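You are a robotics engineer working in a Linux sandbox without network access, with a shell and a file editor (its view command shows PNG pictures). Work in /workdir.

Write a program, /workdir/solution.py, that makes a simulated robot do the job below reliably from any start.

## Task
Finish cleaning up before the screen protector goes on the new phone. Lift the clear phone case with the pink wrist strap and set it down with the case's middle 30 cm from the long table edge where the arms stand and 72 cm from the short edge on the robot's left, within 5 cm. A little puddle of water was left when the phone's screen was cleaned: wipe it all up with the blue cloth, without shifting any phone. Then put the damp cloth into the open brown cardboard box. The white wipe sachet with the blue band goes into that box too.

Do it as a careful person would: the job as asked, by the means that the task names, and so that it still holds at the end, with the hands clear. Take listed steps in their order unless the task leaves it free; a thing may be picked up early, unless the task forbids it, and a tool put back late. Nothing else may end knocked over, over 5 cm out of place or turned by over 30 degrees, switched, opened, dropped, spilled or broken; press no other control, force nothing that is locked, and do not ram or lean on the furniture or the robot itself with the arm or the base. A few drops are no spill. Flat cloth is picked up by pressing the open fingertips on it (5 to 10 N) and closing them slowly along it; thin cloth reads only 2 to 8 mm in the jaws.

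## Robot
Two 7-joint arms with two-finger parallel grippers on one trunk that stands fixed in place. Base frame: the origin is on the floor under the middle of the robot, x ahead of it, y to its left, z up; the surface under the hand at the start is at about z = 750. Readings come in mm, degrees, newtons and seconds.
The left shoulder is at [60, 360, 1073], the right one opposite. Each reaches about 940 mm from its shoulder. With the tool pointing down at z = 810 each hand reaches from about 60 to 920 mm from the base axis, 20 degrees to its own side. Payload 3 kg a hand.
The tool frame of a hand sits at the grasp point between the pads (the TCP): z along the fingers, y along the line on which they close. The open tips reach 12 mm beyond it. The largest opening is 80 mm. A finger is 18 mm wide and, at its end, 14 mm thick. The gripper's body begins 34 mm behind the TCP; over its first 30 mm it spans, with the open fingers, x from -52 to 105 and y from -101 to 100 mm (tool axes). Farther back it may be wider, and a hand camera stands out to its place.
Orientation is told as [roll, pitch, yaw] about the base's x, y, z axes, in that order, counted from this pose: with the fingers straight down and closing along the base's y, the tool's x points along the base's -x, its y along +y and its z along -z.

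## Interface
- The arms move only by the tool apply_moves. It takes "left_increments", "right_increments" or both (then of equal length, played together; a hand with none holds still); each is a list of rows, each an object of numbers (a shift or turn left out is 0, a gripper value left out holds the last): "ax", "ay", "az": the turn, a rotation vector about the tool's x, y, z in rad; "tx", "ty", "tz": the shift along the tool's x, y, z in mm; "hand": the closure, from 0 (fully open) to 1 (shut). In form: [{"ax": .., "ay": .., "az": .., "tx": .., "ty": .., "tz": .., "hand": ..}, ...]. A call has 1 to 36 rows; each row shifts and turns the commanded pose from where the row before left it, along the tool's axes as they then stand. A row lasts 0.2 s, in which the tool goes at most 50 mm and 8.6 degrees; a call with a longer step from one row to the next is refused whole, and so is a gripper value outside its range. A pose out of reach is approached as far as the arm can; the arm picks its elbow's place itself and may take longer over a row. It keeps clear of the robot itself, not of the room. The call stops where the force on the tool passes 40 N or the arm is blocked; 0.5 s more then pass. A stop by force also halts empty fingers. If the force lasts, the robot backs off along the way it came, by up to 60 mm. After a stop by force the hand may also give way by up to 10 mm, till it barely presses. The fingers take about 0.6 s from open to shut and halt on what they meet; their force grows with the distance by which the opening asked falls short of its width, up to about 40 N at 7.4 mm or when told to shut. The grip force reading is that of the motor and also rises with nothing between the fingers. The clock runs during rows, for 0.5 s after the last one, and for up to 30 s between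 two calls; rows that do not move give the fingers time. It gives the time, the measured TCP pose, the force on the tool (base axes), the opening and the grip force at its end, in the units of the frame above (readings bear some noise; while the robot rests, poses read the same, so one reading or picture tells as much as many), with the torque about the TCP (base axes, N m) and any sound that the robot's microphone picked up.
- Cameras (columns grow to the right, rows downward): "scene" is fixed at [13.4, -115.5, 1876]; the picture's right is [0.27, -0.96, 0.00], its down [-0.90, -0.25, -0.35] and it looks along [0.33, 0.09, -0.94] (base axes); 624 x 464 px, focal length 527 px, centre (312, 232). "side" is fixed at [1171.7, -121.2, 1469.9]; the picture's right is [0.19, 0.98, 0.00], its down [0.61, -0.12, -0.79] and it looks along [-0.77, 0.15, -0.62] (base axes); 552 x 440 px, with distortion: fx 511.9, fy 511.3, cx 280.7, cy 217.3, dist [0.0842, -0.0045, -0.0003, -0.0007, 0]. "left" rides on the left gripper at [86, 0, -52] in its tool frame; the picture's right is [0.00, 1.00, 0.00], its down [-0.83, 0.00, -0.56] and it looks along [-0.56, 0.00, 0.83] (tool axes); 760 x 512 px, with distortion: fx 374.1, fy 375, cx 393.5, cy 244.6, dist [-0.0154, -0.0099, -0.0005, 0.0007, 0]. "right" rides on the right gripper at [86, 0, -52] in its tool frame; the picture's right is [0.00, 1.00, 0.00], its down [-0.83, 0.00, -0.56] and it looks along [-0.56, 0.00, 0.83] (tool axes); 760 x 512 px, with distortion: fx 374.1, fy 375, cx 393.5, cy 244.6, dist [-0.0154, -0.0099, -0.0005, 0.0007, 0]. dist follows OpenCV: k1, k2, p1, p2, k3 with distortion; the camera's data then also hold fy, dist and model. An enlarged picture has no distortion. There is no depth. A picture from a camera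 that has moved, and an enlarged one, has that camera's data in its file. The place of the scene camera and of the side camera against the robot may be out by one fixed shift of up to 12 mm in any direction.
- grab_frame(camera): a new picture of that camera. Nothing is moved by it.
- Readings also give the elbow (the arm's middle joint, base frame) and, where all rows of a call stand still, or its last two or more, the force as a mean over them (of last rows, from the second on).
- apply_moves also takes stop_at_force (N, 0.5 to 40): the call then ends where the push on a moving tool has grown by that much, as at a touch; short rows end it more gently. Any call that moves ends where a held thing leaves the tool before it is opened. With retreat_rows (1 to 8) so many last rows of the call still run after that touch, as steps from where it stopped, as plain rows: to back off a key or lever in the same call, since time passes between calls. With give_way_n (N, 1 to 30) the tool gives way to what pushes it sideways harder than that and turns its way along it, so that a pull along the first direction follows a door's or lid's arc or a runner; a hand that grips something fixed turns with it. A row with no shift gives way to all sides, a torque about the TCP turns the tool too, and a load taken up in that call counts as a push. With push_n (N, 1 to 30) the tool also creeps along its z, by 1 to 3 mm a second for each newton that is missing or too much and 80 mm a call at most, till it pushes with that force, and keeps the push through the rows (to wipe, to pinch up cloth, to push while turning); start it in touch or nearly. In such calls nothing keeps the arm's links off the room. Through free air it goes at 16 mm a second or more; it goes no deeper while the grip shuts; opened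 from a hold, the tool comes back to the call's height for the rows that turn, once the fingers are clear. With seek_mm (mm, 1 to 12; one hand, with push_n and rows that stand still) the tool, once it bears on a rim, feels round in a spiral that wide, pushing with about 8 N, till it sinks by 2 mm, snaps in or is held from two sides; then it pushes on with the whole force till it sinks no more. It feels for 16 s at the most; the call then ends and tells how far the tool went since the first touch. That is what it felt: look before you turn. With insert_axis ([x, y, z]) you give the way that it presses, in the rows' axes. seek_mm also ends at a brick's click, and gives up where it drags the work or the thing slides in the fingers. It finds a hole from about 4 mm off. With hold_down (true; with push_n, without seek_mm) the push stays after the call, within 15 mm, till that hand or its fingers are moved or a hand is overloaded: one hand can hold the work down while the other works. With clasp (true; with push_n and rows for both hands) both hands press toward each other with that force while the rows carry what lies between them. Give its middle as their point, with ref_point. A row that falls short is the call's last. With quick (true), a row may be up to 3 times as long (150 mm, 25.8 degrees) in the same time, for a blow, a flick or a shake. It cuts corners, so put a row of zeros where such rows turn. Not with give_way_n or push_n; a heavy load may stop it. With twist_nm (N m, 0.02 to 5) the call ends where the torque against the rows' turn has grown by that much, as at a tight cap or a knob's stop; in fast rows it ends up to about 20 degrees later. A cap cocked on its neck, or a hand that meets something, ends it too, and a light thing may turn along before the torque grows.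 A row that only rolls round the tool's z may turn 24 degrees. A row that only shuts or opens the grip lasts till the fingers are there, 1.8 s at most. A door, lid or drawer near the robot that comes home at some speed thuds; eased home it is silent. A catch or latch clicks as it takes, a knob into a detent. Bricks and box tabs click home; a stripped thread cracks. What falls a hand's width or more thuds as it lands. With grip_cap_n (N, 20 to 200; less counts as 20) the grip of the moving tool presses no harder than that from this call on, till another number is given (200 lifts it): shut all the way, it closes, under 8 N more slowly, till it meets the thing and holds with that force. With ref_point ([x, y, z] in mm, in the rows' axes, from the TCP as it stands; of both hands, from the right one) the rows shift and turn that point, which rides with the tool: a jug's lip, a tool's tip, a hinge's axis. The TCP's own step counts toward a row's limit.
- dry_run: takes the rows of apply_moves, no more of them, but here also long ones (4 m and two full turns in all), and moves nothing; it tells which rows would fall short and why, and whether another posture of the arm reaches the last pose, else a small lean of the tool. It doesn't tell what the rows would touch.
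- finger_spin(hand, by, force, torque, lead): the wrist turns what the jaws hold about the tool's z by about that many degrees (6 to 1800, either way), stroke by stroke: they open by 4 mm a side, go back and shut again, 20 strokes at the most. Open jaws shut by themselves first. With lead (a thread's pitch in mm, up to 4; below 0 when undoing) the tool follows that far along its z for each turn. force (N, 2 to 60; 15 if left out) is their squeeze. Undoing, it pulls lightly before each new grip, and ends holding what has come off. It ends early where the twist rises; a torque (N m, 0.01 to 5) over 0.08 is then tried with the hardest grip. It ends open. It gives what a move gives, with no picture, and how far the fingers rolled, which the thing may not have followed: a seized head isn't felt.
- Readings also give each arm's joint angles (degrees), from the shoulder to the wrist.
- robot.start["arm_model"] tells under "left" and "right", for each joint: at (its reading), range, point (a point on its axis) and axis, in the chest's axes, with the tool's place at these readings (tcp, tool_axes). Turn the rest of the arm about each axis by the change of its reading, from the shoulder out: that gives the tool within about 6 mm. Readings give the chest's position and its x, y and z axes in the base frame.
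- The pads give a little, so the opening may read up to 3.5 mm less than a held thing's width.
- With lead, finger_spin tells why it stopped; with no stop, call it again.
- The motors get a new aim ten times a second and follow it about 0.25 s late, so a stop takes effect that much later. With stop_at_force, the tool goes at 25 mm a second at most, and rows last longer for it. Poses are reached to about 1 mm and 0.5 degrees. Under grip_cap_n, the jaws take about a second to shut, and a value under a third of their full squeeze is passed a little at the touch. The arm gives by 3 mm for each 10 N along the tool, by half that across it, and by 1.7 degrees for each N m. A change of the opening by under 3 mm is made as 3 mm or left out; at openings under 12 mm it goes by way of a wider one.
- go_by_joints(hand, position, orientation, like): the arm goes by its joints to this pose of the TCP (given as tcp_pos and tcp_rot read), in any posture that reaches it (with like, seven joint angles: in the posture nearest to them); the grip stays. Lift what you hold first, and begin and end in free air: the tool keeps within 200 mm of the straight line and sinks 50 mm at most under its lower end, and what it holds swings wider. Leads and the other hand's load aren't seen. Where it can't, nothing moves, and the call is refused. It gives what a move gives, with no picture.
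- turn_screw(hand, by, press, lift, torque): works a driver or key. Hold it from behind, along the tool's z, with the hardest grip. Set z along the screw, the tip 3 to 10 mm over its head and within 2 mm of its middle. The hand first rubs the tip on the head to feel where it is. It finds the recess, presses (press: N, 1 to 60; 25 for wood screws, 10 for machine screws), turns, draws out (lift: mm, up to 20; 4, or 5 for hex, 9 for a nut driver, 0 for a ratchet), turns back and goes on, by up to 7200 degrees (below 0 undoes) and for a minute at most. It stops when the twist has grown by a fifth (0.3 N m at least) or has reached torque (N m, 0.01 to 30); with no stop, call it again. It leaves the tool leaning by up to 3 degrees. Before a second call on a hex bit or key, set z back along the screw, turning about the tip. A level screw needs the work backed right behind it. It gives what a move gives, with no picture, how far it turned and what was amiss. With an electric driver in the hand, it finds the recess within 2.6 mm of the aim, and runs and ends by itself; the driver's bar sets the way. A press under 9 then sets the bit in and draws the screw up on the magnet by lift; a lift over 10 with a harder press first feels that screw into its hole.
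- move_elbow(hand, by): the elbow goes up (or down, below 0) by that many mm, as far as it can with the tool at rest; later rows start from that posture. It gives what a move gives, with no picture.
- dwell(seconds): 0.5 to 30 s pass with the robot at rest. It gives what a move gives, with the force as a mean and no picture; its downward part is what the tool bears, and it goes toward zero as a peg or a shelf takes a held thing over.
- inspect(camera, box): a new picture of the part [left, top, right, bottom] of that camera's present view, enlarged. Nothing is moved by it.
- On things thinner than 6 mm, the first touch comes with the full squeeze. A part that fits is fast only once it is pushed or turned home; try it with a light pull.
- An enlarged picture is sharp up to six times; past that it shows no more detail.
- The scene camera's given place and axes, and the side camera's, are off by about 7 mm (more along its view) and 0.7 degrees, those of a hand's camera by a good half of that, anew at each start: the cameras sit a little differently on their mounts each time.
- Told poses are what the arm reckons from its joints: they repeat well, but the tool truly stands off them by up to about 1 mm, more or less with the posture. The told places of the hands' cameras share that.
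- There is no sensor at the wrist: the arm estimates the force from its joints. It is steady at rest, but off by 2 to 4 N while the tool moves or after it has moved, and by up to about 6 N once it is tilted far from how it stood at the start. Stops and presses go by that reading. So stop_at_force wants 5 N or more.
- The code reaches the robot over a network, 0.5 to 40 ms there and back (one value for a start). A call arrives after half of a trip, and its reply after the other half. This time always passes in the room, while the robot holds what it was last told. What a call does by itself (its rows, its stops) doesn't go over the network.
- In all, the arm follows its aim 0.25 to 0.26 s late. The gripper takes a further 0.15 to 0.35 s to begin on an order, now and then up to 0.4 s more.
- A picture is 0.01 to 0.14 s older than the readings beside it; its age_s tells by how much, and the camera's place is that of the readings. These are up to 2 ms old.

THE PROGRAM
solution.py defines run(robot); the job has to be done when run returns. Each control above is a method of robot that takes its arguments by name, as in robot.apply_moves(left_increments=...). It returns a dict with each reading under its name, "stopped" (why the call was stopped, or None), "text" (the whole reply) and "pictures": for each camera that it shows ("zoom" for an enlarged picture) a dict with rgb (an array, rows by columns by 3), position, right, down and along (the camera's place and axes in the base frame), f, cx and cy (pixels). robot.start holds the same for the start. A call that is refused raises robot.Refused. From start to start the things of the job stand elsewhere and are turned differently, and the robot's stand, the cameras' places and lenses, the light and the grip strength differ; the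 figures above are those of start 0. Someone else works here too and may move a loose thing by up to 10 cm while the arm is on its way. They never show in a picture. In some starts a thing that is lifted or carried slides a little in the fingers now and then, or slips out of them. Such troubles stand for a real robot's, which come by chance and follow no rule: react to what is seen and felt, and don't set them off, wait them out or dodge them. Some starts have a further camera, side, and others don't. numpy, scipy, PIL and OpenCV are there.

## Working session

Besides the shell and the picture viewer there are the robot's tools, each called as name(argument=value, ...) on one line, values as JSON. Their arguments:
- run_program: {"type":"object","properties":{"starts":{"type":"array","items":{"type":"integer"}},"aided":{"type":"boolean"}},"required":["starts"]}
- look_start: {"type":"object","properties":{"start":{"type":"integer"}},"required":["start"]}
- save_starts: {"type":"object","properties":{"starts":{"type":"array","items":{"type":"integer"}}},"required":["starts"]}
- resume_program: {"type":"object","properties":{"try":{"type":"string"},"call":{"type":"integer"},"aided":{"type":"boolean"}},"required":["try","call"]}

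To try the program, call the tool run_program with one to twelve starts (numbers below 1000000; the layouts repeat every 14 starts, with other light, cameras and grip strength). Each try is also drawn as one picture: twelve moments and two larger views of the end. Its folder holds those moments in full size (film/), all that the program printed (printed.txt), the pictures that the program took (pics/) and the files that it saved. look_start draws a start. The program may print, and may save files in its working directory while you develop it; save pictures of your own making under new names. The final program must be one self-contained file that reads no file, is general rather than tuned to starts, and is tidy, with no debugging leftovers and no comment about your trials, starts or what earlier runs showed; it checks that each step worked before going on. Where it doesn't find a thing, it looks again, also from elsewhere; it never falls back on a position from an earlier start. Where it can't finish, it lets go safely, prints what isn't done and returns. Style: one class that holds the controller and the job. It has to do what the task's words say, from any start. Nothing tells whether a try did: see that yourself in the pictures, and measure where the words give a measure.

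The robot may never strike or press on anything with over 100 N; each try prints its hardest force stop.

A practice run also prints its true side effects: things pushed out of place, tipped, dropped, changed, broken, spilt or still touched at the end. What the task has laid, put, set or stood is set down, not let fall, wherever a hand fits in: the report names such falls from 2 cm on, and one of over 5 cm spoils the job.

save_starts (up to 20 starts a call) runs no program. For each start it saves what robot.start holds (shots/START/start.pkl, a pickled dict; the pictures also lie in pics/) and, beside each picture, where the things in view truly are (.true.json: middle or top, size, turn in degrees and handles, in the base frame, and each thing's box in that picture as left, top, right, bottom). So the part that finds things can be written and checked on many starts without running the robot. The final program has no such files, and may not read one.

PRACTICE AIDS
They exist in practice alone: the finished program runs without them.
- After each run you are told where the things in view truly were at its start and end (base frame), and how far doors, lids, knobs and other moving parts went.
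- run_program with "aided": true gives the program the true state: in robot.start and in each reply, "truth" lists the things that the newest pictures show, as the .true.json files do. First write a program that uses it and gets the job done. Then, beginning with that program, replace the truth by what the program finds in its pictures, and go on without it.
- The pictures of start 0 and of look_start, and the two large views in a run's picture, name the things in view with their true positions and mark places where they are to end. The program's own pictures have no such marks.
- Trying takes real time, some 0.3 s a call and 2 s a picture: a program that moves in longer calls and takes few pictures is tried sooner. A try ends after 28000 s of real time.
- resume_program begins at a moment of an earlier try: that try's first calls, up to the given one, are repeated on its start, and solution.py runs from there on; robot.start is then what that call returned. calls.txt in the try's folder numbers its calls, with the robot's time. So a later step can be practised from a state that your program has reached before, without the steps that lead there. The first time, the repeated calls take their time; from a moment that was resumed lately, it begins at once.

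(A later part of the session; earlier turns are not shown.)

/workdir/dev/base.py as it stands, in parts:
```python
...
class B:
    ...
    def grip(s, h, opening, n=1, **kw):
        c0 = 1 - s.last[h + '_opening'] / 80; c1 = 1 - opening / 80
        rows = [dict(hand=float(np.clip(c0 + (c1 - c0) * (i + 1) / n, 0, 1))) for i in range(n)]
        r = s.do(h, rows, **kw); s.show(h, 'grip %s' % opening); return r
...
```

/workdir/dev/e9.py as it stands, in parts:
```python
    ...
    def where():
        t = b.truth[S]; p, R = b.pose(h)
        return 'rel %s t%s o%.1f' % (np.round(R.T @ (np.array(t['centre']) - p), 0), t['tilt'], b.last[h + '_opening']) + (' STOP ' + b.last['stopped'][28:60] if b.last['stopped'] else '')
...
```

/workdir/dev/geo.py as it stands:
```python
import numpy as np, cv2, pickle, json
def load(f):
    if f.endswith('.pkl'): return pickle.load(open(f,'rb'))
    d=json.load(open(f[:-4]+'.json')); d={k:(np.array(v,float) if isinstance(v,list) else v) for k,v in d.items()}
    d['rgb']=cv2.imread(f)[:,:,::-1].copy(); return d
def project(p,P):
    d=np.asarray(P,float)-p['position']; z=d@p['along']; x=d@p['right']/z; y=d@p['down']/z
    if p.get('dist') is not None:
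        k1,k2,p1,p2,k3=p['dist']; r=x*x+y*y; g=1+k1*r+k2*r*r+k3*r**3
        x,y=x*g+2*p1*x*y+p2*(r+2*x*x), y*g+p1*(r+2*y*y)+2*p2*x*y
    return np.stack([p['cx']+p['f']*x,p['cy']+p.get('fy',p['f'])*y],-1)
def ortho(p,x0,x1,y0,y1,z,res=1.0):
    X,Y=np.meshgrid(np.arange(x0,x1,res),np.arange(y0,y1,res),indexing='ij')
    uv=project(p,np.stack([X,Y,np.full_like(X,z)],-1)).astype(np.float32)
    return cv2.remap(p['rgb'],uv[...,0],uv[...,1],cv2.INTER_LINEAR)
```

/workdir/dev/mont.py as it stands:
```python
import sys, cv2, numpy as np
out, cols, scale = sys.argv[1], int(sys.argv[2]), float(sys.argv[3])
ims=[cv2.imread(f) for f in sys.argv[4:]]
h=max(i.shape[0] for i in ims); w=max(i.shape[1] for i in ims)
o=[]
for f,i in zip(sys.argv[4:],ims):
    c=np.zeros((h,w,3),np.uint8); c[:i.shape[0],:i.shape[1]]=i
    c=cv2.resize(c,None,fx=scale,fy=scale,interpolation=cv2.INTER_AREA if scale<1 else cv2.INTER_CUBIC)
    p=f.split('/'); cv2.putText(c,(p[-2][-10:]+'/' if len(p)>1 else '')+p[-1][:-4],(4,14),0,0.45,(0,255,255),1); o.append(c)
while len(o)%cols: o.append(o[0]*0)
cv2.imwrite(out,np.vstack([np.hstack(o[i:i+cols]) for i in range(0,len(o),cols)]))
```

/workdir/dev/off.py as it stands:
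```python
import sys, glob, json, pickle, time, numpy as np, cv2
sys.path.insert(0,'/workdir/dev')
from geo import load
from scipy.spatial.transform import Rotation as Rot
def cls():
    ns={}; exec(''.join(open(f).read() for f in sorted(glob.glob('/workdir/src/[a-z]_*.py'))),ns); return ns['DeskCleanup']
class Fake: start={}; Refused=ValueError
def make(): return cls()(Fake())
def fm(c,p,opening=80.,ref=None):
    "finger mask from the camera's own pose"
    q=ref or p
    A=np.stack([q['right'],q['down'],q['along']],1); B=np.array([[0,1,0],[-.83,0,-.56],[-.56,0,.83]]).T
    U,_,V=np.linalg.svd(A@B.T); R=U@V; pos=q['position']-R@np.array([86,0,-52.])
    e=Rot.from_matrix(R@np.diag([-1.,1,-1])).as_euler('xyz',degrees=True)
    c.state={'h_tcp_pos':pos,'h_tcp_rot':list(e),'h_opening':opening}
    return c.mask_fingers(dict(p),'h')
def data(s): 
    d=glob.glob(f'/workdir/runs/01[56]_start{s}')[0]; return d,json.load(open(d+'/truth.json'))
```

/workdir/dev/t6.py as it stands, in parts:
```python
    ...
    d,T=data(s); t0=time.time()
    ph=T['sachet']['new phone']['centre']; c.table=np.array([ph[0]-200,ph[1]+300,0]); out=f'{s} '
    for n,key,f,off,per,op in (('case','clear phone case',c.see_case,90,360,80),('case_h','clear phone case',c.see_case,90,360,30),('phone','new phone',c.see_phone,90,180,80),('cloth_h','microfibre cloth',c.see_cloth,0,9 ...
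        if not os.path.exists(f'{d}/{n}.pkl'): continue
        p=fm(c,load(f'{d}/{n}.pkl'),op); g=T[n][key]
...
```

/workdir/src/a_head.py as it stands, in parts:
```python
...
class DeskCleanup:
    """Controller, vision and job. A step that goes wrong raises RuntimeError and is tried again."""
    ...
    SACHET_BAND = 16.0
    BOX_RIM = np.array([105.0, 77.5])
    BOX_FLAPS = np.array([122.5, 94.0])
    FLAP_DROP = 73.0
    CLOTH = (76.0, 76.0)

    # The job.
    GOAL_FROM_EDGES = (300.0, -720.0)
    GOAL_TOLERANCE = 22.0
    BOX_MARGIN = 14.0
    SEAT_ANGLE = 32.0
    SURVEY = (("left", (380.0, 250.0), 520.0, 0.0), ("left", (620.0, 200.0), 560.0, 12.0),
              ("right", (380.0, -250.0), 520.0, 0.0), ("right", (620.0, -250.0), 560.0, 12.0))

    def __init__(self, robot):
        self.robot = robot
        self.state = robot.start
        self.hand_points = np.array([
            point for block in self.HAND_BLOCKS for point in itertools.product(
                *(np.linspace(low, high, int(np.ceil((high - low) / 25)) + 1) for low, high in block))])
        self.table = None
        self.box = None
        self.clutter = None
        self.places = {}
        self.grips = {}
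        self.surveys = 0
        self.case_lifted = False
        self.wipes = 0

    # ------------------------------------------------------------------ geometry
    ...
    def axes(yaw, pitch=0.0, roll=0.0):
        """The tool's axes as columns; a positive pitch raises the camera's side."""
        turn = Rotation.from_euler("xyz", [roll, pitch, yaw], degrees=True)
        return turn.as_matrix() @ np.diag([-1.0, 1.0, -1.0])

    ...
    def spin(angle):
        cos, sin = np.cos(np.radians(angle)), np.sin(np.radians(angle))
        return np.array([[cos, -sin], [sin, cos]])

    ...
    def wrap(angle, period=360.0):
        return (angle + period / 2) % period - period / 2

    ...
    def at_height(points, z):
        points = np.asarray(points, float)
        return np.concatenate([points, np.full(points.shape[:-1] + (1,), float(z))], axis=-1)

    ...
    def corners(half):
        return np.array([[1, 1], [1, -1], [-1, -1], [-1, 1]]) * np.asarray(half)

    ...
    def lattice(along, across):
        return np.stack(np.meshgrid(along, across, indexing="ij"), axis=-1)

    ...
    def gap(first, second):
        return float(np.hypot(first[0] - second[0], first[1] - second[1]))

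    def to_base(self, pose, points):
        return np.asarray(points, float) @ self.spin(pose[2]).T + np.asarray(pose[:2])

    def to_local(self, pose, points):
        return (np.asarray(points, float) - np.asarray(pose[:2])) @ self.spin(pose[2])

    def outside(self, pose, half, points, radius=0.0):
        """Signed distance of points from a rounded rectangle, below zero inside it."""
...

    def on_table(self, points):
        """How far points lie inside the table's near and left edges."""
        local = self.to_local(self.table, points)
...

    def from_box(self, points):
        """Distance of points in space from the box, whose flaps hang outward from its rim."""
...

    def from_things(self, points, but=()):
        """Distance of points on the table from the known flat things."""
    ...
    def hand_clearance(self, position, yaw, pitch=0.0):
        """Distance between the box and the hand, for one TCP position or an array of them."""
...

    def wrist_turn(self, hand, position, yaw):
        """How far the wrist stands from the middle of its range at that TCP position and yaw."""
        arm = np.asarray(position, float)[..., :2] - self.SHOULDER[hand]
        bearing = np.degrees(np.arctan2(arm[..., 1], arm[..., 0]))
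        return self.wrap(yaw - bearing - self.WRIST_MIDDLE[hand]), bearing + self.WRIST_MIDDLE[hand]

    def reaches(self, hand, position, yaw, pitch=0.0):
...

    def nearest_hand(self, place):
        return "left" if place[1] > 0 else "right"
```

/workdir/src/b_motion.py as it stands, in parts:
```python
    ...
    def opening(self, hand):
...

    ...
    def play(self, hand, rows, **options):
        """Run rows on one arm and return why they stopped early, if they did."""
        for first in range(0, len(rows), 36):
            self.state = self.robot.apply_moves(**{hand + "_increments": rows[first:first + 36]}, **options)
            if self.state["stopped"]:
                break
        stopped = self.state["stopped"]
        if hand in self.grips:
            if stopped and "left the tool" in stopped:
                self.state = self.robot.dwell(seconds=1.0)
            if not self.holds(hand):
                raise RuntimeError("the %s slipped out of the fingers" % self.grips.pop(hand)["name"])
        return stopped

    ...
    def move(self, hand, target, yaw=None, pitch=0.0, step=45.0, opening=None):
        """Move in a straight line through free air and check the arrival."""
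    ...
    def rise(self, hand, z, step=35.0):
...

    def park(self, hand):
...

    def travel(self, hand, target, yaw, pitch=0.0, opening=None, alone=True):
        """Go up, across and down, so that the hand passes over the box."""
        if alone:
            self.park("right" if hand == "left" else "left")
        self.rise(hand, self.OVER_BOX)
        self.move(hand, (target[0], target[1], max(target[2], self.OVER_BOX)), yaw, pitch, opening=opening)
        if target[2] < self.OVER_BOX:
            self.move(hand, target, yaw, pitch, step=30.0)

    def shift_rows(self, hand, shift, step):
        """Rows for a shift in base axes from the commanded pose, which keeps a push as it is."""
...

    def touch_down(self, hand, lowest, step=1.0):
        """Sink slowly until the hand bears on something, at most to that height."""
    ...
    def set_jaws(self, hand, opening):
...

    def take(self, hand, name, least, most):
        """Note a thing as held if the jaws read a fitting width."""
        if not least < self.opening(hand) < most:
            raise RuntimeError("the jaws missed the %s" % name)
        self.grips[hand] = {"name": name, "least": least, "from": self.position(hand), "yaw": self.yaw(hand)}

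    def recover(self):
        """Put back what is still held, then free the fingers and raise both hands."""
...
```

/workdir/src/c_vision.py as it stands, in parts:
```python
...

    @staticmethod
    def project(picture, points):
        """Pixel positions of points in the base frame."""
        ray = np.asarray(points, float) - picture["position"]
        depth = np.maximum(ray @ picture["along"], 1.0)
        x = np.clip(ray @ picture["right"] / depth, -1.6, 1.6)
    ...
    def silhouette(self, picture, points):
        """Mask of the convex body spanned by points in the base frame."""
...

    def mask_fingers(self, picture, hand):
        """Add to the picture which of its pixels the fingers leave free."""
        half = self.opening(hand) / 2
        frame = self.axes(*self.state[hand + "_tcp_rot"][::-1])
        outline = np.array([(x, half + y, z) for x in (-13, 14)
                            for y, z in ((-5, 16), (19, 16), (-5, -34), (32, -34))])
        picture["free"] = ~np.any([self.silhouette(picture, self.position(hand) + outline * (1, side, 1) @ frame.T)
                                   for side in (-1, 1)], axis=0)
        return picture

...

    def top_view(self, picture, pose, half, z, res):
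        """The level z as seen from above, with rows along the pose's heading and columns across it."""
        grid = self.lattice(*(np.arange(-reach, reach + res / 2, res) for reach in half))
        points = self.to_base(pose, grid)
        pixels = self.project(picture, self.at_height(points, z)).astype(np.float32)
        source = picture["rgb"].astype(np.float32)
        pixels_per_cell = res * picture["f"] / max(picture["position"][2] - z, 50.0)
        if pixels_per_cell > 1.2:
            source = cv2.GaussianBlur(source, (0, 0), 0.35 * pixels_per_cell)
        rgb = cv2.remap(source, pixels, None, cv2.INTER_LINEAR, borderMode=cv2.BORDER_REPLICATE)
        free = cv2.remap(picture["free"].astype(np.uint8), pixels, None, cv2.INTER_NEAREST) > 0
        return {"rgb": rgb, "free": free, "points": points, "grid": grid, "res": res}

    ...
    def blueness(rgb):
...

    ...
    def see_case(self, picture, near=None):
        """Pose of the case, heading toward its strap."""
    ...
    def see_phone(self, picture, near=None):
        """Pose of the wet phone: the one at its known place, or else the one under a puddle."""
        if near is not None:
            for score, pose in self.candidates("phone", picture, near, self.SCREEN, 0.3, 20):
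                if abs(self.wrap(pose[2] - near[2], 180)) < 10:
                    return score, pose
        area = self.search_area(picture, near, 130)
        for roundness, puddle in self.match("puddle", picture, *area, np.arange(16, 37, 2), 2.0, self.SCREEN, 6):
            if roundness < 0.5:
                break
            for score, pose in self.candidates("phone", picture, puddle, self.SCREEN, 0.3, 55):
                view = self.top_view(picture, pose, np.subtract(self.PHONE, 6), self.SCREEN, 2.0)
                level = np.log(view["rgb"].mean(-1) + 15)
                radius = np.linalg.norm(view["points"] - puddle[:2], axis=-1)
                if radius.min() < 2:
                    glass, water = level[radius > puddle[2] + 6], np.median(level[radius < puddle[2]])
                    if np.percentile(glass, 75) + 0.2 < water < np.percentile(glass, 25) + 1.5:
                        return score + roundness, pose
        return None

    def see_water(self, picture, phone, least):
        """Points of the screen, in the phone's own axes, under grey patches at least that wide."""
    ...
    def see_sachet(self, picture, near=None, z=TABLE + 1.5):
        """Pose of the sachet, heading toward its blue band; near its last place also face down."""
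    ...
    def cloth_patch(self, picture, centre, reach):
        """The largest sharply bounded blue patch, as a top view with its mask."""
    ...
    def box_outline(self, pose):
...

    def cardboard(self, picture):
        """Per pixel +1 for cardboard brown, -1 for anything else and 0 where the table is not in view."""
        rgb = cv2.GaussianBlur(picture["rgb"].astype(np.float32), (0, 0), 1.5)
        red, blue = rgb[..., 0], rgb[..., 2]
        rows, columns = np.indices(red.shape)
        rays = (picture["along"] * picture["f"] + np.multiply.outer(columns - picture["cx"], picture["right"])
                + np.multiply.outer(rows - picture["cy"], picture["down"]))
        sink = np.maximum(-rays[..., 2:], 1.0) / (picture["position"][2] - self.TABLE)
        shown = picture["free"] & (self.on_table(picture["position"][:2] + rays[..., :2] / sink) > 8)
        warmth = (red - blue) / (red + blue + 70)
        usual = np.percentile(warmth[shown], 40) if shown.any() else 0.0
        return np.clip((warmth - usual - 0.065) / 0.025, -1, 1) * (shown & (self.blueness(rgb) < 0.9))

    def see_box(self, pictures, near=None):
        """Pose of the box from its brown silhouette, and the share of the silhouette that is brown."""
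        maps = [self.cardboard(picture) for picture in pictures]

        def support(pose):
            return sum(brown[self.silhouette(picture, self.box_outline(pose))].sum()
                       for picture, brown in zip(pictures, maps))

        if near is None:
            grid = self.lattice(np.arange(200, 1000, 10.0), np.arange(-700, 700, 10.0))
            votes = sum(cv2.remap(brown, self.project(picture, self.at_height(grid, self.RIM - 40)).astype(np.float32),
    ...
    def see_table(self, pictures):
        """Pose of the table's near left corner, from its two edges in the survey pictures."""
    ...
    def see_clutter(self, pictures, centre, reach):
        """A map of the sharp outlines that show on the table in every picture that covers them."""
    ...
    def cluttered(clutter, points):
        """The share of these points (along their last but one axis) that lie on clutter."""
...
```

View /workdir/view/m1.png

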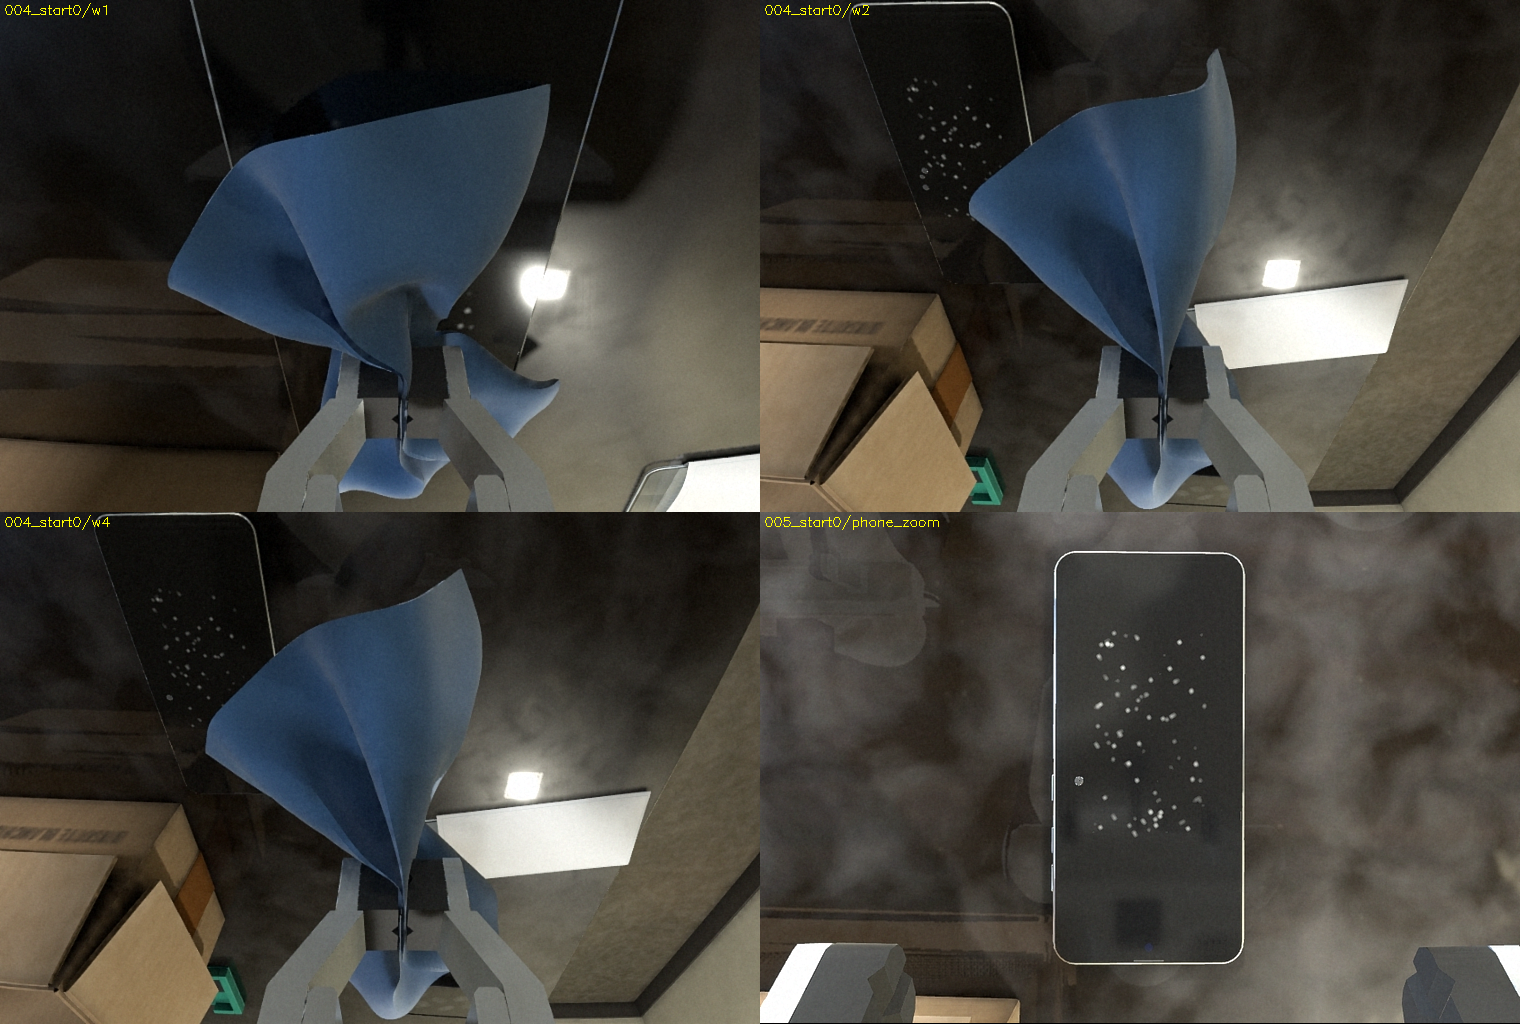

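```bash
cd /workdir && cat dev/e10.py; echo ------; cat dev/e6.py; echo -----; cat dev/e2.py; python3 dev/mont.py view/m1.png 2 1 runs/015_start14/case.png runs/016_start22/case.png
```

```text
def run(robot):
    b = B(robot); h = 'right'; S = 'wet wipe sachet'
    n = int(os.getcwd().split('start')[-1].split('/')[0]); V = {33: 1, 34: 2, 47: 3}[n]
    def cen(): return np.array(b.truth[S]['centre'])
    def stop(): return ' STOP ' + b.last['stopped'][28:60] if b.last['stopped'] and 'as much as' not in b.last['stopped'] else ''
    b.go('left', [450, 400, 1100], ori(0), show=False)
    b.view(h, [330, -200, 750], 400); b.pic(h)
    for z in (850, 790, 785, 780): b.go(h, [*cen()[:2], z], ori(0), show=False)
    E = np.array([9., 0, 12])
    if V == 1: trials = [(-16, off, dep, op) for off, dep, op in [(0, 2.5, 0), (10, 2.5, 0), (18, 2.5, 0), (18, 4, 0), (10, 4, 0), (18, 1, 0), (18, 2.5, 20), (10, 2.5, 20), (20, 2.5, 30), (20, 1, 30)]]
    if V == 2: trials = [(l, off, dep, op) for l, off, dep, op in [(0, 0, 2.5, 0), (0, 15, 2.5, 0), (0, 25, 2.5, 0), (0, 25, 1, 0), (-8, 10, 2.5, 0), (-8, 18, 2.5, 0), (-8, 18, 4, 0), (0, 25, 2.5, 25), (0, 25, 1, 25), (0, 15, 4, 0)]]
    if V == 3: trials = [(-16, 15, 0, 80), (-16, 20, 0, 80), (0, 25, 0, 80), (0, 20, 0, 80), (-16, 10, 0, 80), (-16, 10, 0, 80), (0, 15, 0, 80), (0, 15, 0, 80), (-8, 15, 0, 80), (-8, 20, 0, 80)]
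    for k, (lean, off, dep, op) in enumerate(trials):
        c = cen(); ay = b.truth[S]['yaw']
        sgn = 1 if c[0] > 325 else -1
        yaw = ((ay + 45) % 90 - 45)
        mis = [0, 0, 0, 0, 25, 40, 25, 40, 15, 0][k] if V == 3 else 0
        yaw += -np.sign(yaw + .01) * mis
        if sgn < 0: yaw += 165 if False else 180
        y0 = b.last[h + '_tcp_rot'][2]; y0 += 360 * (y0 < -100)
        if abs(yaw - y0) > 100: b.go(h, [c[0], c[1], 800], ori((yaw + y0) / 2), show=False)
        R = ori(yaw, lean); u = np.array([np.cos(np.radians(yaw)), np.sin(np.radians(yaw)), 0])
        tip = c - off * u
        base = tip - (R @ E if lean else R @ [0, 0, 12]); base[2] -= 1
        b.go(h, base + [0, 0, 20], R, hand=1 - op / 80, turn=6, show=False); b.do(h, [dict(hand=1 - op / 80)])
        b.go(h, base + [0, 0, 7], R, step=6, show=False)
        b.go(h, base - [0, 0, 3], R, step=0.5, stop_at_force=5, show=False)
        p, _ = b.pose(h)
        out = '%d %s tipz%.1f F%.0f' % (k, (lean, off, dep, op, mis), p[2] - base[2], b.last[h + '_contact_force'][2]) + stop()
        if op == 80:
            b.do(h, [dict(hand=1.0), {}, {}], grip_cap_n=20); out += ' o%.0f d%s' % (b.last[h + '_opening'], (cen() - c)[:2] @ u) + stop(); p = p + [0, 0, 0.5]
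        else:
            p = p - [0, 0, dep]; b.go(h, p, R, step=1, show=False); out += ' F%.0f' % b.last[h + '_contact_force'][2] + stop()
        b.go(h, p - 45 * u, R, step=5, show=False)
        out += ' moved %.0f side %.0f turn %.0f F%s' % (-(cen() - c) @ u, np.cross(u, cen() - c)[2], b.truth[S]['yaw'] - ay, np.round(b.last[h + '_contact_force'])) + stop()
        print(out)
        if op == 80: b.do(h, [dict(hand=0)])
        b.rel(h, [0, 0, 20], step=10, show=False)
------
def run(robot):
    b = B(robot); h = 'right'; S = 'wet wipe sachet'
    def where():
        t = b.truth[S]; p, R = b.pose(h)
        return 'rel %s tilt %s open %s gf %s' % (np.round(R.T @ (np.array(t['centre']) - p), 1), t['tilt'], b.last[h + '_opening'], b.last[h + '_grip_force'])
    def st(): return '%s %s F%s %s' % (b.last[h + '_tcp_pos'][2], b.last[h + '_tcp_rot'][:2], b.last[h + '_contact_force'][2], (b.last['stopped'] or '').replace('the force on the tool changed by as much as was asked; the commanded pose now lies on the row', '')[30:60])
    seat = b.truth[S]['centre'][1] < -300
    for k in range(7):
        axis = 90 * (k % 2 == 0)
        W = 55 if axis == 90 else 50
        for z in ((785, 775, 768, 765) if k == 0 else (768, 765)):
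            c = np.array(b.truth[S]['centre']); yaw = (b.truth[S]['yaw'] + axis + 100) % 180 - 100
            b.go(h, np.array([c[0], c[1], z]), ori(yaw), hand=1 - (W + 12) / 80, show=False)
        p, R = b.pose(h); b.go(h, p - [0, 0, 8], R, step=0.5, stop_at_force=5, show=False); print('==', k, axis, st())
        if seat:
            b.do(h, [dict(hand=1.0), {}], grip_cap_n=20); print('  g', st(), where())
            b.do(h, [dict(tz=-5)] * 3 + [dict(ay=np.radians(5))] * 5, ref_point=[0, 0, 12]); print('  a', st(), where())
            p, R = b.pose(h); b.go(h, p - [0, 0, 10], R, step=2, show=False); print('  s', st(), where())
            b.go(h, p + [0, 0, 10], ori(yaw), step=10, show=False); print('  u', st(), where())
        else:
            for under in (0.2, 0.4, 0.6):
                b.do(h, [dict(hand=1 - (W + 4) / 80), {}, {}, dict(hand=1 - (W - under) / 80), {}, {}, {}]); print('  g', under, st(), where())
                if b.last[h + '_grip_force'] > 1: break
        r = b.do(h, [dict(tz=-5)] * 2 + [dict(tz=-30)] + [dict(tz=-20), dict(tz=20)] * 14); print('  ', where(), (r['stopped'] or '')[:60])
        r = b.go(h, [320, -350, 767], step=30, show=False)
        b.do(h, [dict(hand=1 - (W + 20) / 80)])
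-----
def run(robot):
    b = B(robot); L = 'left'; Rr = 'right'
    b.go(Rr, [330, -650, 1150], ori(-30))
    c = np.array(b.truth['clear phone case']['centre']); n = np.array([.682, .731, 0]); l = np.array([.731, -.682, 0])
    g = c + 41 * n + 25 * l
    b.go(L, [g[0], g[1], 800], ori(-43), hand=1 - 26 / 80)
    b.go(L, [g[0], g[1], 774], ori(-43))
    b.touch(L, 15)
    b.rel(L, [0, 0, 0.0]); b.pic(L, 'c0')
    b.rel(L, [0, 0, 2.0])
    b.grip(L, 0, 4); b.grip(L, 0)
    b.rel(L, [0, 0, 30], step=10); b.pic(L, 'c1'); b.tr('clear phone case', 'paper sleeve')
    b.rel(L, [0, 0, 270], step=25); b.pic(L, 'c2'); b.tr('clear phone case', 'wrist strap')
    b.pic('side', 'c3')
    b.go(L, [500, -240, 1060], ori(0), step=25); b.pic('side', 'c4'); b.tr('clear phone case', 'wrist strap')
    b.go(L, [580, -240, 900], ori(0), step=25); b.pic('side', 'c5')
    b.go(L, [525, -229, 785], ori(0), step=12); b.pic('side', 'c6'); b.tr('clear phone case', 'wrist strap')
    b.touch(L, 30); b.tr('clear phone case')
    b.grip(L, 26)
    b.rel(L, [0, 0, 60], step=15); b.pic(L, 'c7'); b.tr('clear phone case', 'wrist strap')
    b.rel(L, [0, 0, 200])
    c = np.array(b.truth['microfibre cloth']['centre'])
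    b.go(L, [c[0], c[1], 1000], ori(0), hand=0)
    b.go(Rr, [250, -150, 1000], ori(0))
    b.go(L, [c[0], c[1], 772], ori(0))
    b.touch(L, 20)
    b.do(L, [dict()] * 4, push_n=7); b.show(L, 'push')
    b.grip(L, 0, 15, push_n=7); b.grip(L, 0)
    b.pic(L, 'd0')
    b.rel(L, [0, 0, 150], step=15); b.pic(L, 'd1'); b.zoom('side', [344, 318, 850], 130, 'd2'); b.tr('microfibre cloth')
```

View /workdir/view/m1.png

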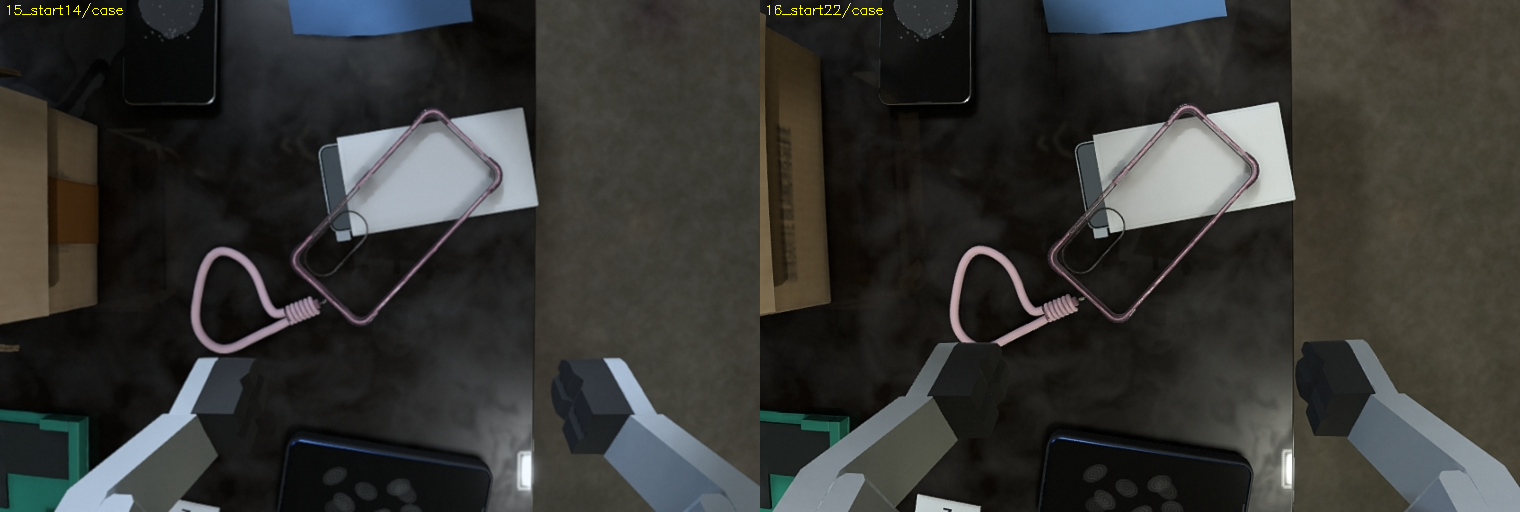

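```bash
cd /workdir && python3 - <<'E'
s=open('src/a_head.py').read()
s=s.replace('''        self.table = None
        self.box = None
        self.clutter = None
        self.places = {}
        self.grips = {}
        self.surveys = 0
        self.case_lifted = False
        self.wipes = 0
''','''        self.camera_errors = {}
        self.surveys = 0
        self.table = None
        self.box = None
        self.clutter = None
        self.puddle = None
        self.places = {}
        self.grips = {}
        self.taken = set()
''')
s=s.replace('''    def nearest_hand(self, place):
        return "left" if place[1] > 0 else "right"
''','''    def fits(self, hand, position, yaw, pitch=0.0, margin=BOX_MARGIN):
        return self.reaches(hand, position, yaw, pitch) & (self.hand_clearance(position, yaw, pitch) > margin)

    def easiest_yaw(self, hand, positions, yaws, margin=BOX_MARGIN):
        """Of the yaws that fit at all these positions, the one that turns the wrist least."""
        yaws = [yaw for yaw in yaws if np.all(self.fits(hand, positions, yaw, margin=margin))]
        return min(yaws, key=lambda yaw: np.abs(self.wrist_turn(hand, positions, yaw)[0]).max(), default=None)

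    def round_box(self, start, end, margin):
        """Points that lead from start to end past the box on the robot's side."""
        line = np.linspace(start, end, 40)
        if self.outside(self.box, self.BOX_RIM, line[4:-4]).min() > margin:
            return []
        rays = np.array([self.spin(angle)[:, 0] for angle in np.arange(22.5, 360, 45)])
        ring = self.to_base(self.box, np.sign(rays) * self.BOX_RIM + 1.1 * margin * rays)
        course = (*start, self.bearing(end - start))
        along, aside = self.to_local(course, ring).T
        inner = aside * self.to_local(course, (0.0, self.box[1]))[1] > 0
        return [ring[index] for index in np.argsort(along)
                if inner[index] and margin < along[index] < self.gap(start, end) - margin / 2]

    @staticmethod
    def nearest_hand(place):
        return "left" if place[1] > 0 else "right"

    @staticmethod
    def other_hand(hand):
        return "right" if hand == "left" else "left"
''')
s=s.replace('''    def to_base(self, pose, points):''','''    @staticmethod
    def bearing(vectors):
        return np.degrees(np.arctan2(vectors[..., 1], vectors[..., 0]))

    def to_base(self, pose, points):''')
s=s.replace('''        arm = np.asarray(position, float)[..., :2] - self.SHOULDER[hand]
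        bearing = np.degrees(np.arctan2(arm[..., 1], arm[..., 0]))
        return self.wrap(yaw - bearing - self.WRIST_MIDDLE[hand]), bearing + self.WRIST_MIDDLE[hand]
''','''        middle = self.bearing(np.asarray(position, float)[..., :2] - self.SHOULDER[hand]) + self.WRIST_MIDDLE[hand]
        return self.wrap(yaw - middle), middle
''').replace('"""How far the wrist stands from the middle of its range at that TCP position and yaw."""','"""How far a yaw lies from the middle of the wrist\'s range at that position, and that middle."""')
s=s.replace('''    SEAT_ANGLE = 32.0
''','''    SEAT_ANGLE = 32.0
    CASE_CARRY = TABLE + 165.0
    CASE_GLIDE = 60.0
    RELEASE = RIM - 24.0
    ATTEMPTS = 7
''')
s=s.replace("GOAL_TOLERANCE = 22.0","GOAL_TOLERANCE = 24.0")
open('src/a_head.py','w').write(s)

s=open('src/b_motion.py').read()
s=s.replace('''    def travel(self, hand, target, yaw, pitch=0.0, opening=None, alone=True):
        """Go up, across and down, so that the hand passes over the box."""
        if alone:
            self.park("right" if hand == "left" else "left")
        self.rise(hand, self.OVER_BOX)
        self.move(hand, (target[0], target[1], max(target[2], self.OVER_BOX)), yaw, pitch, opening=opening)
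        if target[2] < self.OVER_BOX:
            self.move(hand, target, yaw, pitch, step=30.0)
''','''    def travel(self, hand, target, yaw, pitch=0.0, opening=None):
        """Go up, across and down, so that the hand and what hangs from it pass over the box."""
        self.park(self.other_hand(hand))
        clear = self.OVER_BOX + (self.grips[hand]["hang"] if hand in self.grips else 0)
        step = 30.0 if hand in self.grips else 45.0
        self.rise(hand, clear, step)
        self.move(hand, (target[0], target[1], max(target[2], clear)), yaw, pitch, step, opening)
        if target[2] < clear:
            self.move(hand, target, yaw, pitch, step=30.0)
''')
s=s.replace('''    def take(self, hand, name, least, most):''','''    def take(self, hand, name, least, most, hang):''')
s=s.replace('''        self.grips[hand] = {"name": name, "least": least, "from": self.position(hand), "yaw": self.yaw(hand)}
''','''        self.grips[hand] = {"name": name, "least": least, "hang": hang,
                            "from": self.position(hand), "yaw": self.yaw(hand)}
        self.taken.add(name)
''')
s=s.replace('''                raise RuntimeError("the %s slipped out of the fingers" % self.grips.pop(hand)["name"])
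''','''                name = self.grips.pop(hand)["name"]
                self.places[name] = np.array([*self.position(hand)[:2], 0.0])
                raise RuntimeError("the %s slipped out of the fingers" % name)
''')
open('src/b_motion.py','w').write(s)

s=open('src/c_vision.py').read()
old=s[s.index('    def mask_fingers('):s.index('    def top_view(')]
new='''    def prepare(self, picture, hand):
        """Correct the camera's place and add which pixels the fingers leave free."""
        picture = dict(picture)
        error = self.camera_errors.get(hand, (0.0, 0.0))
        picture["position"] = picture["position"] - error[0] * picture["right"] - error[1] * picture["down"]
        half = self.opening(hand) / 2
        frame = self.axes(*self.state[hand + "_tcp_rot"][::-1])
        outline = np.array([(x, half + y, z) for x in (-13, 14)
                            for y, z in ((-5, 16), (19, 16), (-5, -34), (32, -34))])
        picture["free"] = ~np.any([self.silhouette(picture, self.position(hand) + outline * (1, side, 1) @ frame.T)
                                   for side in (-1, 1)], axis=0)
        return picture

    def grab(self, hand):
        return self.prepare(self.robot.grab_frame(camera=hand)["pictures"][hand], hand)

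    def enlarge(self, hand, picture, points):
        """An enlarged picture of the part of the present view that shows these points."""
        pixels = self.project(picture, points)
        size = picture["rgb"].shape[1::-1]
        low, high = np.clip(pixels.min(0), 0, size).astype(int), np.clip(pixels.max(0), 0, size).astype(int)
        if (high - low).min() < 30:
            return picture
        reply = self.robot.inspect(camera=hand, box=[*map(int, low), *map(int, high)])
        return self.prepare(reply["pictures"]["zoom"], hand)

    def viewpoint(self, place, distance, tilt, yaw):
        """TCP position, yaw and pitch that aim the camera at a place, straight down or tilted forward."""
        pitch = self.CAMERA_DOWN_PITCH - tilt
        frame = self.axes(yaw, pitch)
        camera = self.at_height(place[:2], self.TABLE) - distance * frame @ self.CAMERA_AXIS
        return camera - frame @ self.CAMERA_PLACE, yaw, pitch

    def look(self, hand, place, distance, tilt=0.0, yaw=0.0):
        self.travel(hand, *self.viewpoint(place, distance, tilt, yaw), opening=80.0)
        return self.grab(hand)

    def look_at(self, hand, place, distance):
        """Look at a place from as nearly above it as the arm comfortably gets."""
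        arm = np.array(place[:2]) - self.SHOULDER[hand]
        toward = self.bearing(arm)
        for tilt, yaw in ((0, 0), (0, toward + 2 * self.WRIST_MIDDLE[hand]), (12, toward), (24, toward)):
            position, _, pitch = self.viewpoint(place, distance, tilt, yaw)
            if self.reaches(hand, position, yaw, pitch):
                break
        return self.look(hand, place, distance, tilt, yaw)

'''
s=s.replace(old,new)
s=s.replace('''                if abs(self.wrap(pose[2] - near[2], 180)) < 10:
                    return score, pose
''','''                turn = self.wrap(pose[2] - near[2], 180)
                if abs(turn) < 10:
                    return score, np.array([*pose[:2], near[2] + turn])
''')
s=s.replace('''    def cardboard(self, picture):''','''    def cardboard(self, picture, near):''')
s=s.replace('''        usual = np.percentile(warmth[shown], 40) if shown.any() else 0.0
        return np.clip((warmth - usual - 0.065) / 0.025, -1, 1) * (shown & (self.blueness(rgb) < 0.9))
''','''        shown &= self.blueness(rgb) < 0.9
        table = shown if near is None else shown & ~self.silhouette(picture, self.box_outline(near))
        usual = np.percentile(warmth[table], 40) if table.any() else 0.0
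        return np.clip((warmth - usual - 0.065) / 0.025, -1, 1) * shown
''')
s=s.replace('maps = [self.cardboard(picture) for picture in pictures]','maps = [self.cardboard(picture, near) for picture in pictures]')
s=s.replace('"""Pose of the box from its brown silhouette, and the share of the silhouette that is brown."""','"""Pose of the box, fitted to its brown silhouette."""')
open('src/c_vision.py','w').write(s)

s=open('dev/off.py').read()
s=s.replace("return c.mask_fingers(dict(p),'h')","return c.prepare(p,'h')"); open('dev/off.py','w').write(s)
E
cat > src/d_job.py <<'E'

    # ------------------------------------------------------------------ keeping track of the things

    def see(self, name, picture, near=None):
        return getattr(self, "see_" + name)(picture, near)

    def survey(self, names):
        """Look over the whole work area, each time from somewhat different places."""
        shift = self.spin(137.0 * self.surveys) @ (40.0 * min(self.surveys, 1), 0.0)
        self.surveys += 1
        pictures = [self.look(hand, place + shift, distance, tilt) for hand, place, distance, tilt in self.SURVEY]
        if self.table is None:
            self.table = self.see_table(pictures)
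        if self.table is None:
            raise RuntimeError("the table's edges were not found")
        box = self.see_box(pictures)
        if box is None and self.box is None:
            raise RuntimeError("the box was not found")
        if box is not None and (self.box is None or self.gap(box, self.box) > 20):
            self.box = box
            self.measure_box(self.nearest_hand(box))
        self.clutter = self.see_clutter(pictures, self.to_base(self.table, (300, -500)), (320, 520))
        for name in names:
            sightings = [found for found in (self.see(name, picture) for picture in pictures) if found]
            if sightings:
                self.places[name] = max(sightings, key=lambda found: found[0])[1]

    def get_bearings(self):
        if self.box is None:
            self.survey(("case", "phone", "cloth", "sachet"))

    def measure_box(self, hand):
        picture = self.look_at(hand, self.box, 430.0)
        box = self.see_box([picture], self.box)
        if box is not None:
            self.box = box
        return picture

    def sight(self, name, distance):
        """Look at a thing's last place and note where it lies now; give the picture if it shows there."""
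        hand = self.nearest_hand(self.places[name])
        picture = self.look_at(hand, self.places[name], distance)
        found = self.see(name, picture, self.places[name])
        if found is None:
            return None
        self.places[name] = found[1]
        if hand not in self.camera_errors and name != "cloth" and distance < 350:
            picture = self.calibrate(hand, name, picture, distance)
        return picture

    def calibrate(self, hand, name, first, distance):
        """Learn how the camera sits shifted on its mount by seeing the same thing with the hand turned."""
        pose = self.places[name]
        views = [self.viewpoint(pose, distance, 0.0, self.yaw(hand) + turn) for turn in (90, -90, 60, -60)]
        views = [view for view in views if self.reaches(hand, *view)]
        if not views:
            return first
        yaw = min(views[:2], key=lambda view: abs(self.wrist_turn(hand, *view[:2])[0]))[1]
        second = self.look(hand, pose, distance, 0.0, yaw)
        found = self.see(name, second, pose)
        if found is None:
            return first
        effects = [np.column_stack([picture["right"][:2], picture["down"][:2]]) for picture in (first, second)]
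        error = np.linalg.solve(effects[0] - effects[1], pose[:2] - found[1][:2])
        self.places[name] = found[1]
        if np.linalg.norm(error) > 16:
            return second
        self.camera_errors[hand] = error
        self.places[name][:2] -= effects[1] @ error
        return self.prepare(second, hand)

    def find(self, name):
        """Pose of a thing and a close picture of it; if it has gone, look from higher up and all round."""
        for tries_left in (2, 1, 0):
            if name in self.places:
                picture = self.sight(name, 290.0) or (self.sight(name, 480.0) and self.sight(name, 290.0))
                if picture:
                    return self.places[name], picture
                del self.places[name]
            if tries_left:
                self.survey((name,))
        raise RuntimeError("the %s was not found" % name)

    def hover(self, hand, name, target, yaw, opening, limit, pitch=0.0):
        """Come to rest over a thing and make sure that it has not been moved meanwhile."""
        self.travel(hand, target, yaw, pitch, opening)
        known = self.places[name]
        found = self.see(name, self.grab(hand), known)
        if found and self.gap(found[1], known) > limit:
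            self.places[name] = found[1]
            raise RuntimeError("the %s has been moved" % name)
        return found and found[1]

    # ------------------------------------------------------------------ the case

    def case_spots(self, goal):
        """For each heading, what it costs to lay the case at the goal or at a stop on the way there."""
        close = self.lattice(*[np.arange(-12, 13, 6)] * 2).reshape(-1, 2)
        close = close[np.linalg.norm(close, axis=-1) < 14]
        stops = self.to_base(self.table, self.lattice(np.arange(60, 460, 15), np.arange(-800, -150, 15)))
        spots = np.vstack([goal + close, stops.reshape(-1, 2)])
        is_stop = np.arange(len(spots)) >= len(close)
        distance = np.linalg.norm(spots - goal, axis=-1)
        body = self.lattice(np.linspace(-1, 1, 7) * self.CASE[0], np.linspace(-1, 1, 5) * self.CASE[1])
        strap = self.lattice(self.CASE[0] + np.linspace(0.2, 1, 5) * self.STRAP_LENGTH, (-30, 0, 30))
        shape = np.vstack([body.reshape(-1, 2), strap.reshape(-1, 2)])
        costs = {}
        for heading in range(-180, 180, 10):
            points = spots[:, None] + shape @ self.spin(heading).T
            room = np.min([self.from_box(self.at_height(points, self.TABLE)), self.on_table(points),
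                           self.from_things(points, but=("case",)) - 15], axis=(0, 2))
            costs[heading] = (np.where(is_stop, 1000 + 0.5 * distance, 3 * distance)
                              + 4 * np.clip(40 - room, 0, 60) + 600 * self.cluttered(self.clutter, points)
                              + np.where(is_stop & (room < 10), np.inf, 0))
        return spots, is_stop, costs

    def plan_case(self, pose, picture, goal):
        """Choose the hand, the hold on a long wall and the pose to lay the case in.

        Where the hand that can take the case does not reach the goal, it is laid within the other's reach.
        """
        spots, is_stop, costs = self.case_spots(goal)
        clutter = self.see_clutter([picture], pose, (140, 140))
        plans = []
        for hand, side, along, flip in itertools.product(self.SHOULDER, (1, -1), (25, 45, 0), (0, 180)):
            hold = np.array([along, side * self.CASE_WALL])
            start = self.at_height(self.to_base(pose, hold), self.ON_TABLE)
            if not self.fits(hand, start, pose[2] + flip):
                continue
            finger = self.to_base(pose, hold + self.lattice((-9, 0, 9), side * np.arange(12, 31, 6)).reshape(-1, 2))
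            effort = (2000 * self.cluttered(clutter, finger) + 2000 * (self.from_things(finger, ("case",)).min() < 3)
                      + abs(along - 25))
            for heading, cost in costs.items():
                yaw = heading + flip
                ends = self.at_height(spots + self.spin(heading) @ hold, self.ON_TABLE)
                glide = self.at_height(self.spin(heading) @ (self.CASE_GLIDE, 0), self.CASE_CARRY - self.ON_TABLE)
                relayed = (self.reaches(self.other_hand(hand), ends, yaw)
                           | self.reaches(self.other_hand(hand), ends, yaw + 180))
                usable = self.reaches(hand, ends, yaw) & self.reaches(hand, ends + glide, yaw) & (relayed | ~is_stop)
                turn = sum(self.wrist_turn(hand, ends, yaw)) - sum(self.wrist_turn(hand, start, pose[2] + flip))
                total = np.where(usable, cost + effort + 0.3 * np.abs(turn), np.inf)
                for index in np.argsort(total)[:8]:
                    way = ends[index] + np.outer((0, 0.3, 0.6), glide)
                    if np.isfinite(total[index]) and self.hand_clearance(way, yaw).min() > self.BOX_MARGIN:
                        plans.append((total[index], hand, hold, flip, np.array([*spots[index], heading])))
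                        break
        if not plans:
            raise RuntimeError("no hand can take the case where it lies")
        return min(plans, key=lambda plan: plan[0])[1:]

    def pick_case(self, hand, pose, hold, flip):
        """Pinch one long wall, with one finger inside the case and one outside."""
        point = self.to_base(pose, hold)
        self.hover(hand, "case", (*point, self.TABLE + 85), pose[2] + flip, 32.0, 12)
        self.move(hand, (*point, self.ON_TABLE + 18), pose[2] + flip, step=20.0)
        if self.touch_down(hand, self.ON_TABLE - 5) > self.ON_TABLE + 8:
            raise RuntimeError("a finger came down on the case's wall")
        self.play(hand, self.shift_rows(hand, (0, 0, 2), 2))
        self.play(hand, [{"hand": closure} for closure in (0.7, 0.8, 0.9, 1.0)] + [{}], grip_cap_n=200)
        self.take(hand, "case", 0.6, 4.0, 130.0)
        self.rise(hand, self.ON_TABLE + 30, 10.0)
        self.rise(hand, self.CASE_CARRY, 25.0)

    def carry_case(self, hand, pose, hold, flip, target):
        """Carry the case round the box and glide it down backward, so that the strap trails clear of it."""
        ring = np.array([self.CASE[0], 0.0])
        above = np.array([*self.to_base(target, (self.CASE_GLIDE, 0)), target[2]])
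        first = sum(self.wrist_turn(hand, self.position(hand), pose[2] + flip))
        last = sum(self.wrist_turn(hand, self.to_base(above, hold), target[2] + flip))
        end = self.to_base(above, ring)
        way = self.round_box(self.to_base(pose, ring), end, 75.0) + [end]
        for point, yaw in zip(way, np.linspace(first, last, len(way) + 1)[1:]):
            self.move(hand, (*self.to_base((*point, yaw - flip), hold - ring), self.CASE_CARRY), yaw, step=25.0)
        self.move(hand, (*self.to_base(target, hold), self.ON_TABLE + 20), last, step=12.0)
        self.touch_down(hand, self.ON_TABLE - 6)
        self.set_jaws(hand, 28.0)
        self.places["case"] = target
        self.rise(hand, self.ON_TABLE + 50, 12.0)

    def move_case(self):
        goal = self.to_base(self.table, self.GOAL_FROM_EDGES)
        for _ in range(4):
            pose, picture = self.find("case")
            if "case" in self.taken and self.gap(pose, goal) < self.GOAL_TOLERANCE:
                return
            hand, hold, flip, target = self.plan_case(pose, picture, goal)
            self.pick_case(hand, pose, hold, flip)
            self.carry_case(hand, pose, hold, flip, target)
        raise RuntimeError("the case is not at its place")

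    # ------------------------------------------------------------------ the cloth and the puddle

    def plan_cloth(self, hand, pose, picture):
        """A pinch near the cloth's middle with both fingertips on it and on the same level."""
        view = self.cloth_patch(picture, pose, (160, 160))
        if view is None:
            raise RuntimeError("the cloth does not show clearly")
        cloth = {"mask": view["mask"], "origin": view["points"][0, 0]}
        shifts = self.lattice(*[np.arange(-60, 61, 10)] * 2).reshape(-1, 2)
        places = self.at_height(pose[:2] + shifts, self.ON_TABLE)
        stroke = self.lattice((-9, 9), np.linspace(-54, 54, 9)).reshape(-1, 2)
        plans = []
        for turn in range(0, 360, 15):
            points = places[:, None, :2] + stroke @ self.spin(pose[2] + turn).T
            room = self.from_things(points, but=("cloth",))
            level = (room.min(-1) > 5) | (room.max(-1) < -5)
            cost = (np.linalg.norm(shifts, axis=-1) + 150 * (1 - self.cluttered(cloth, points))
                    + abs(self.wrap(turn, 90)) + 0.1 * np.abs(self.wrist_turn(hand, places, pose[2] + turn)[0]))
            usable = level & (self.on_table(points).min(-1) > 0) & self.fits(hand, places, pose[2] + turn)
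            plans += [(cost[index], places[index, :2], pose[2] + turn) for index in np.flatnonzero(usable)]
        return min(plans, key=lambda plan: plan[0], default=None)

    def pick_cloth(self):
        """Press the open fingertips on the cloth and close them slowly along it."""
        pose, picture = self.find("cloth")
        for hand in (self.nearest_hand(pose), self.other_hand(self.nearest_hand(pose))):
            plan = self.plan_cloth(hand, pose, picture)
            if plan:
                break
        else:
            raise RuntimeError("no hand can take the cloth where it lies")
        _, point, yaw = plan
        self.hover(hand, "cloth", (*point, self.TABLE + 110), yaw, 80.0, 30)
        self.move(hand, (*point, self.ON_TABLE + 22), yaw, step=20.0)
        self.touch_down(hand, self.ON_TABLE - 5)
        self.play(hand, [{}] * 4, push_n=7)
        self.play(hand, [{"hand": closure} for closure in np.linspace(0, 1, 16)[1:]], push_n=7, grip_cap_n=200)
        self.play(hand, [{"hand": 1.0}])
        self.take(hand, "cloth", 0.7, 25.0, 70.0)
        self.rise(hand, self.TABLE + 110, 15.0)
        return hand

    def screen_picture(self, hand, picture):
        return self.enlarge(hand, picture, self.at_height(
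            self.to_base(self.places["phone"], self.corners(np.add(self.PHONE, 8))), self.SCREEN))

    def check_screen(self, hand):
        """Look at the phone past the held cloth, note its pose and give the drops where the puddle was."""
        outward = np.sign(self.SHOULDER[hand][1])
        for aside, z in ((150, 190), (190, 260), (-150, 260)):
            phone = self.places["phone"]
            self.travel(hand, (phone[0] - 20, phone[1] + outward * aside, self.TABLE + z), 0.0)
            picture = self.grab(hand)
            found = self.see_phone(picture, phone)
            if found:
                self.places["phone"] = found[1]
                picture = self.screen_picture(hand, picture)
                view = self.top_view(picture, found[1], np.abs(self.puddle).max(0), self.SCREEN, 2.0)
                if view["free"].all() and self.blueness(view["rgb"]).max() < 0.9:
                    drops = self.see_water(picture, found[1], 3.0)
                    return drops[((drops > self.puddle.min(0) - 6) & (drops < self.puddle.max(0) + 6)).all(-1)]
        raise RuntimeError("the phone's screen does not show")

    def sweep(self, hand, water, spacing):
        """Wipe to and fro along the screen, so lightly that the phone stays where it is."""
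        phone = self.places["phone"]
        limit = np.subtract(self.PHONE, (15, 10))
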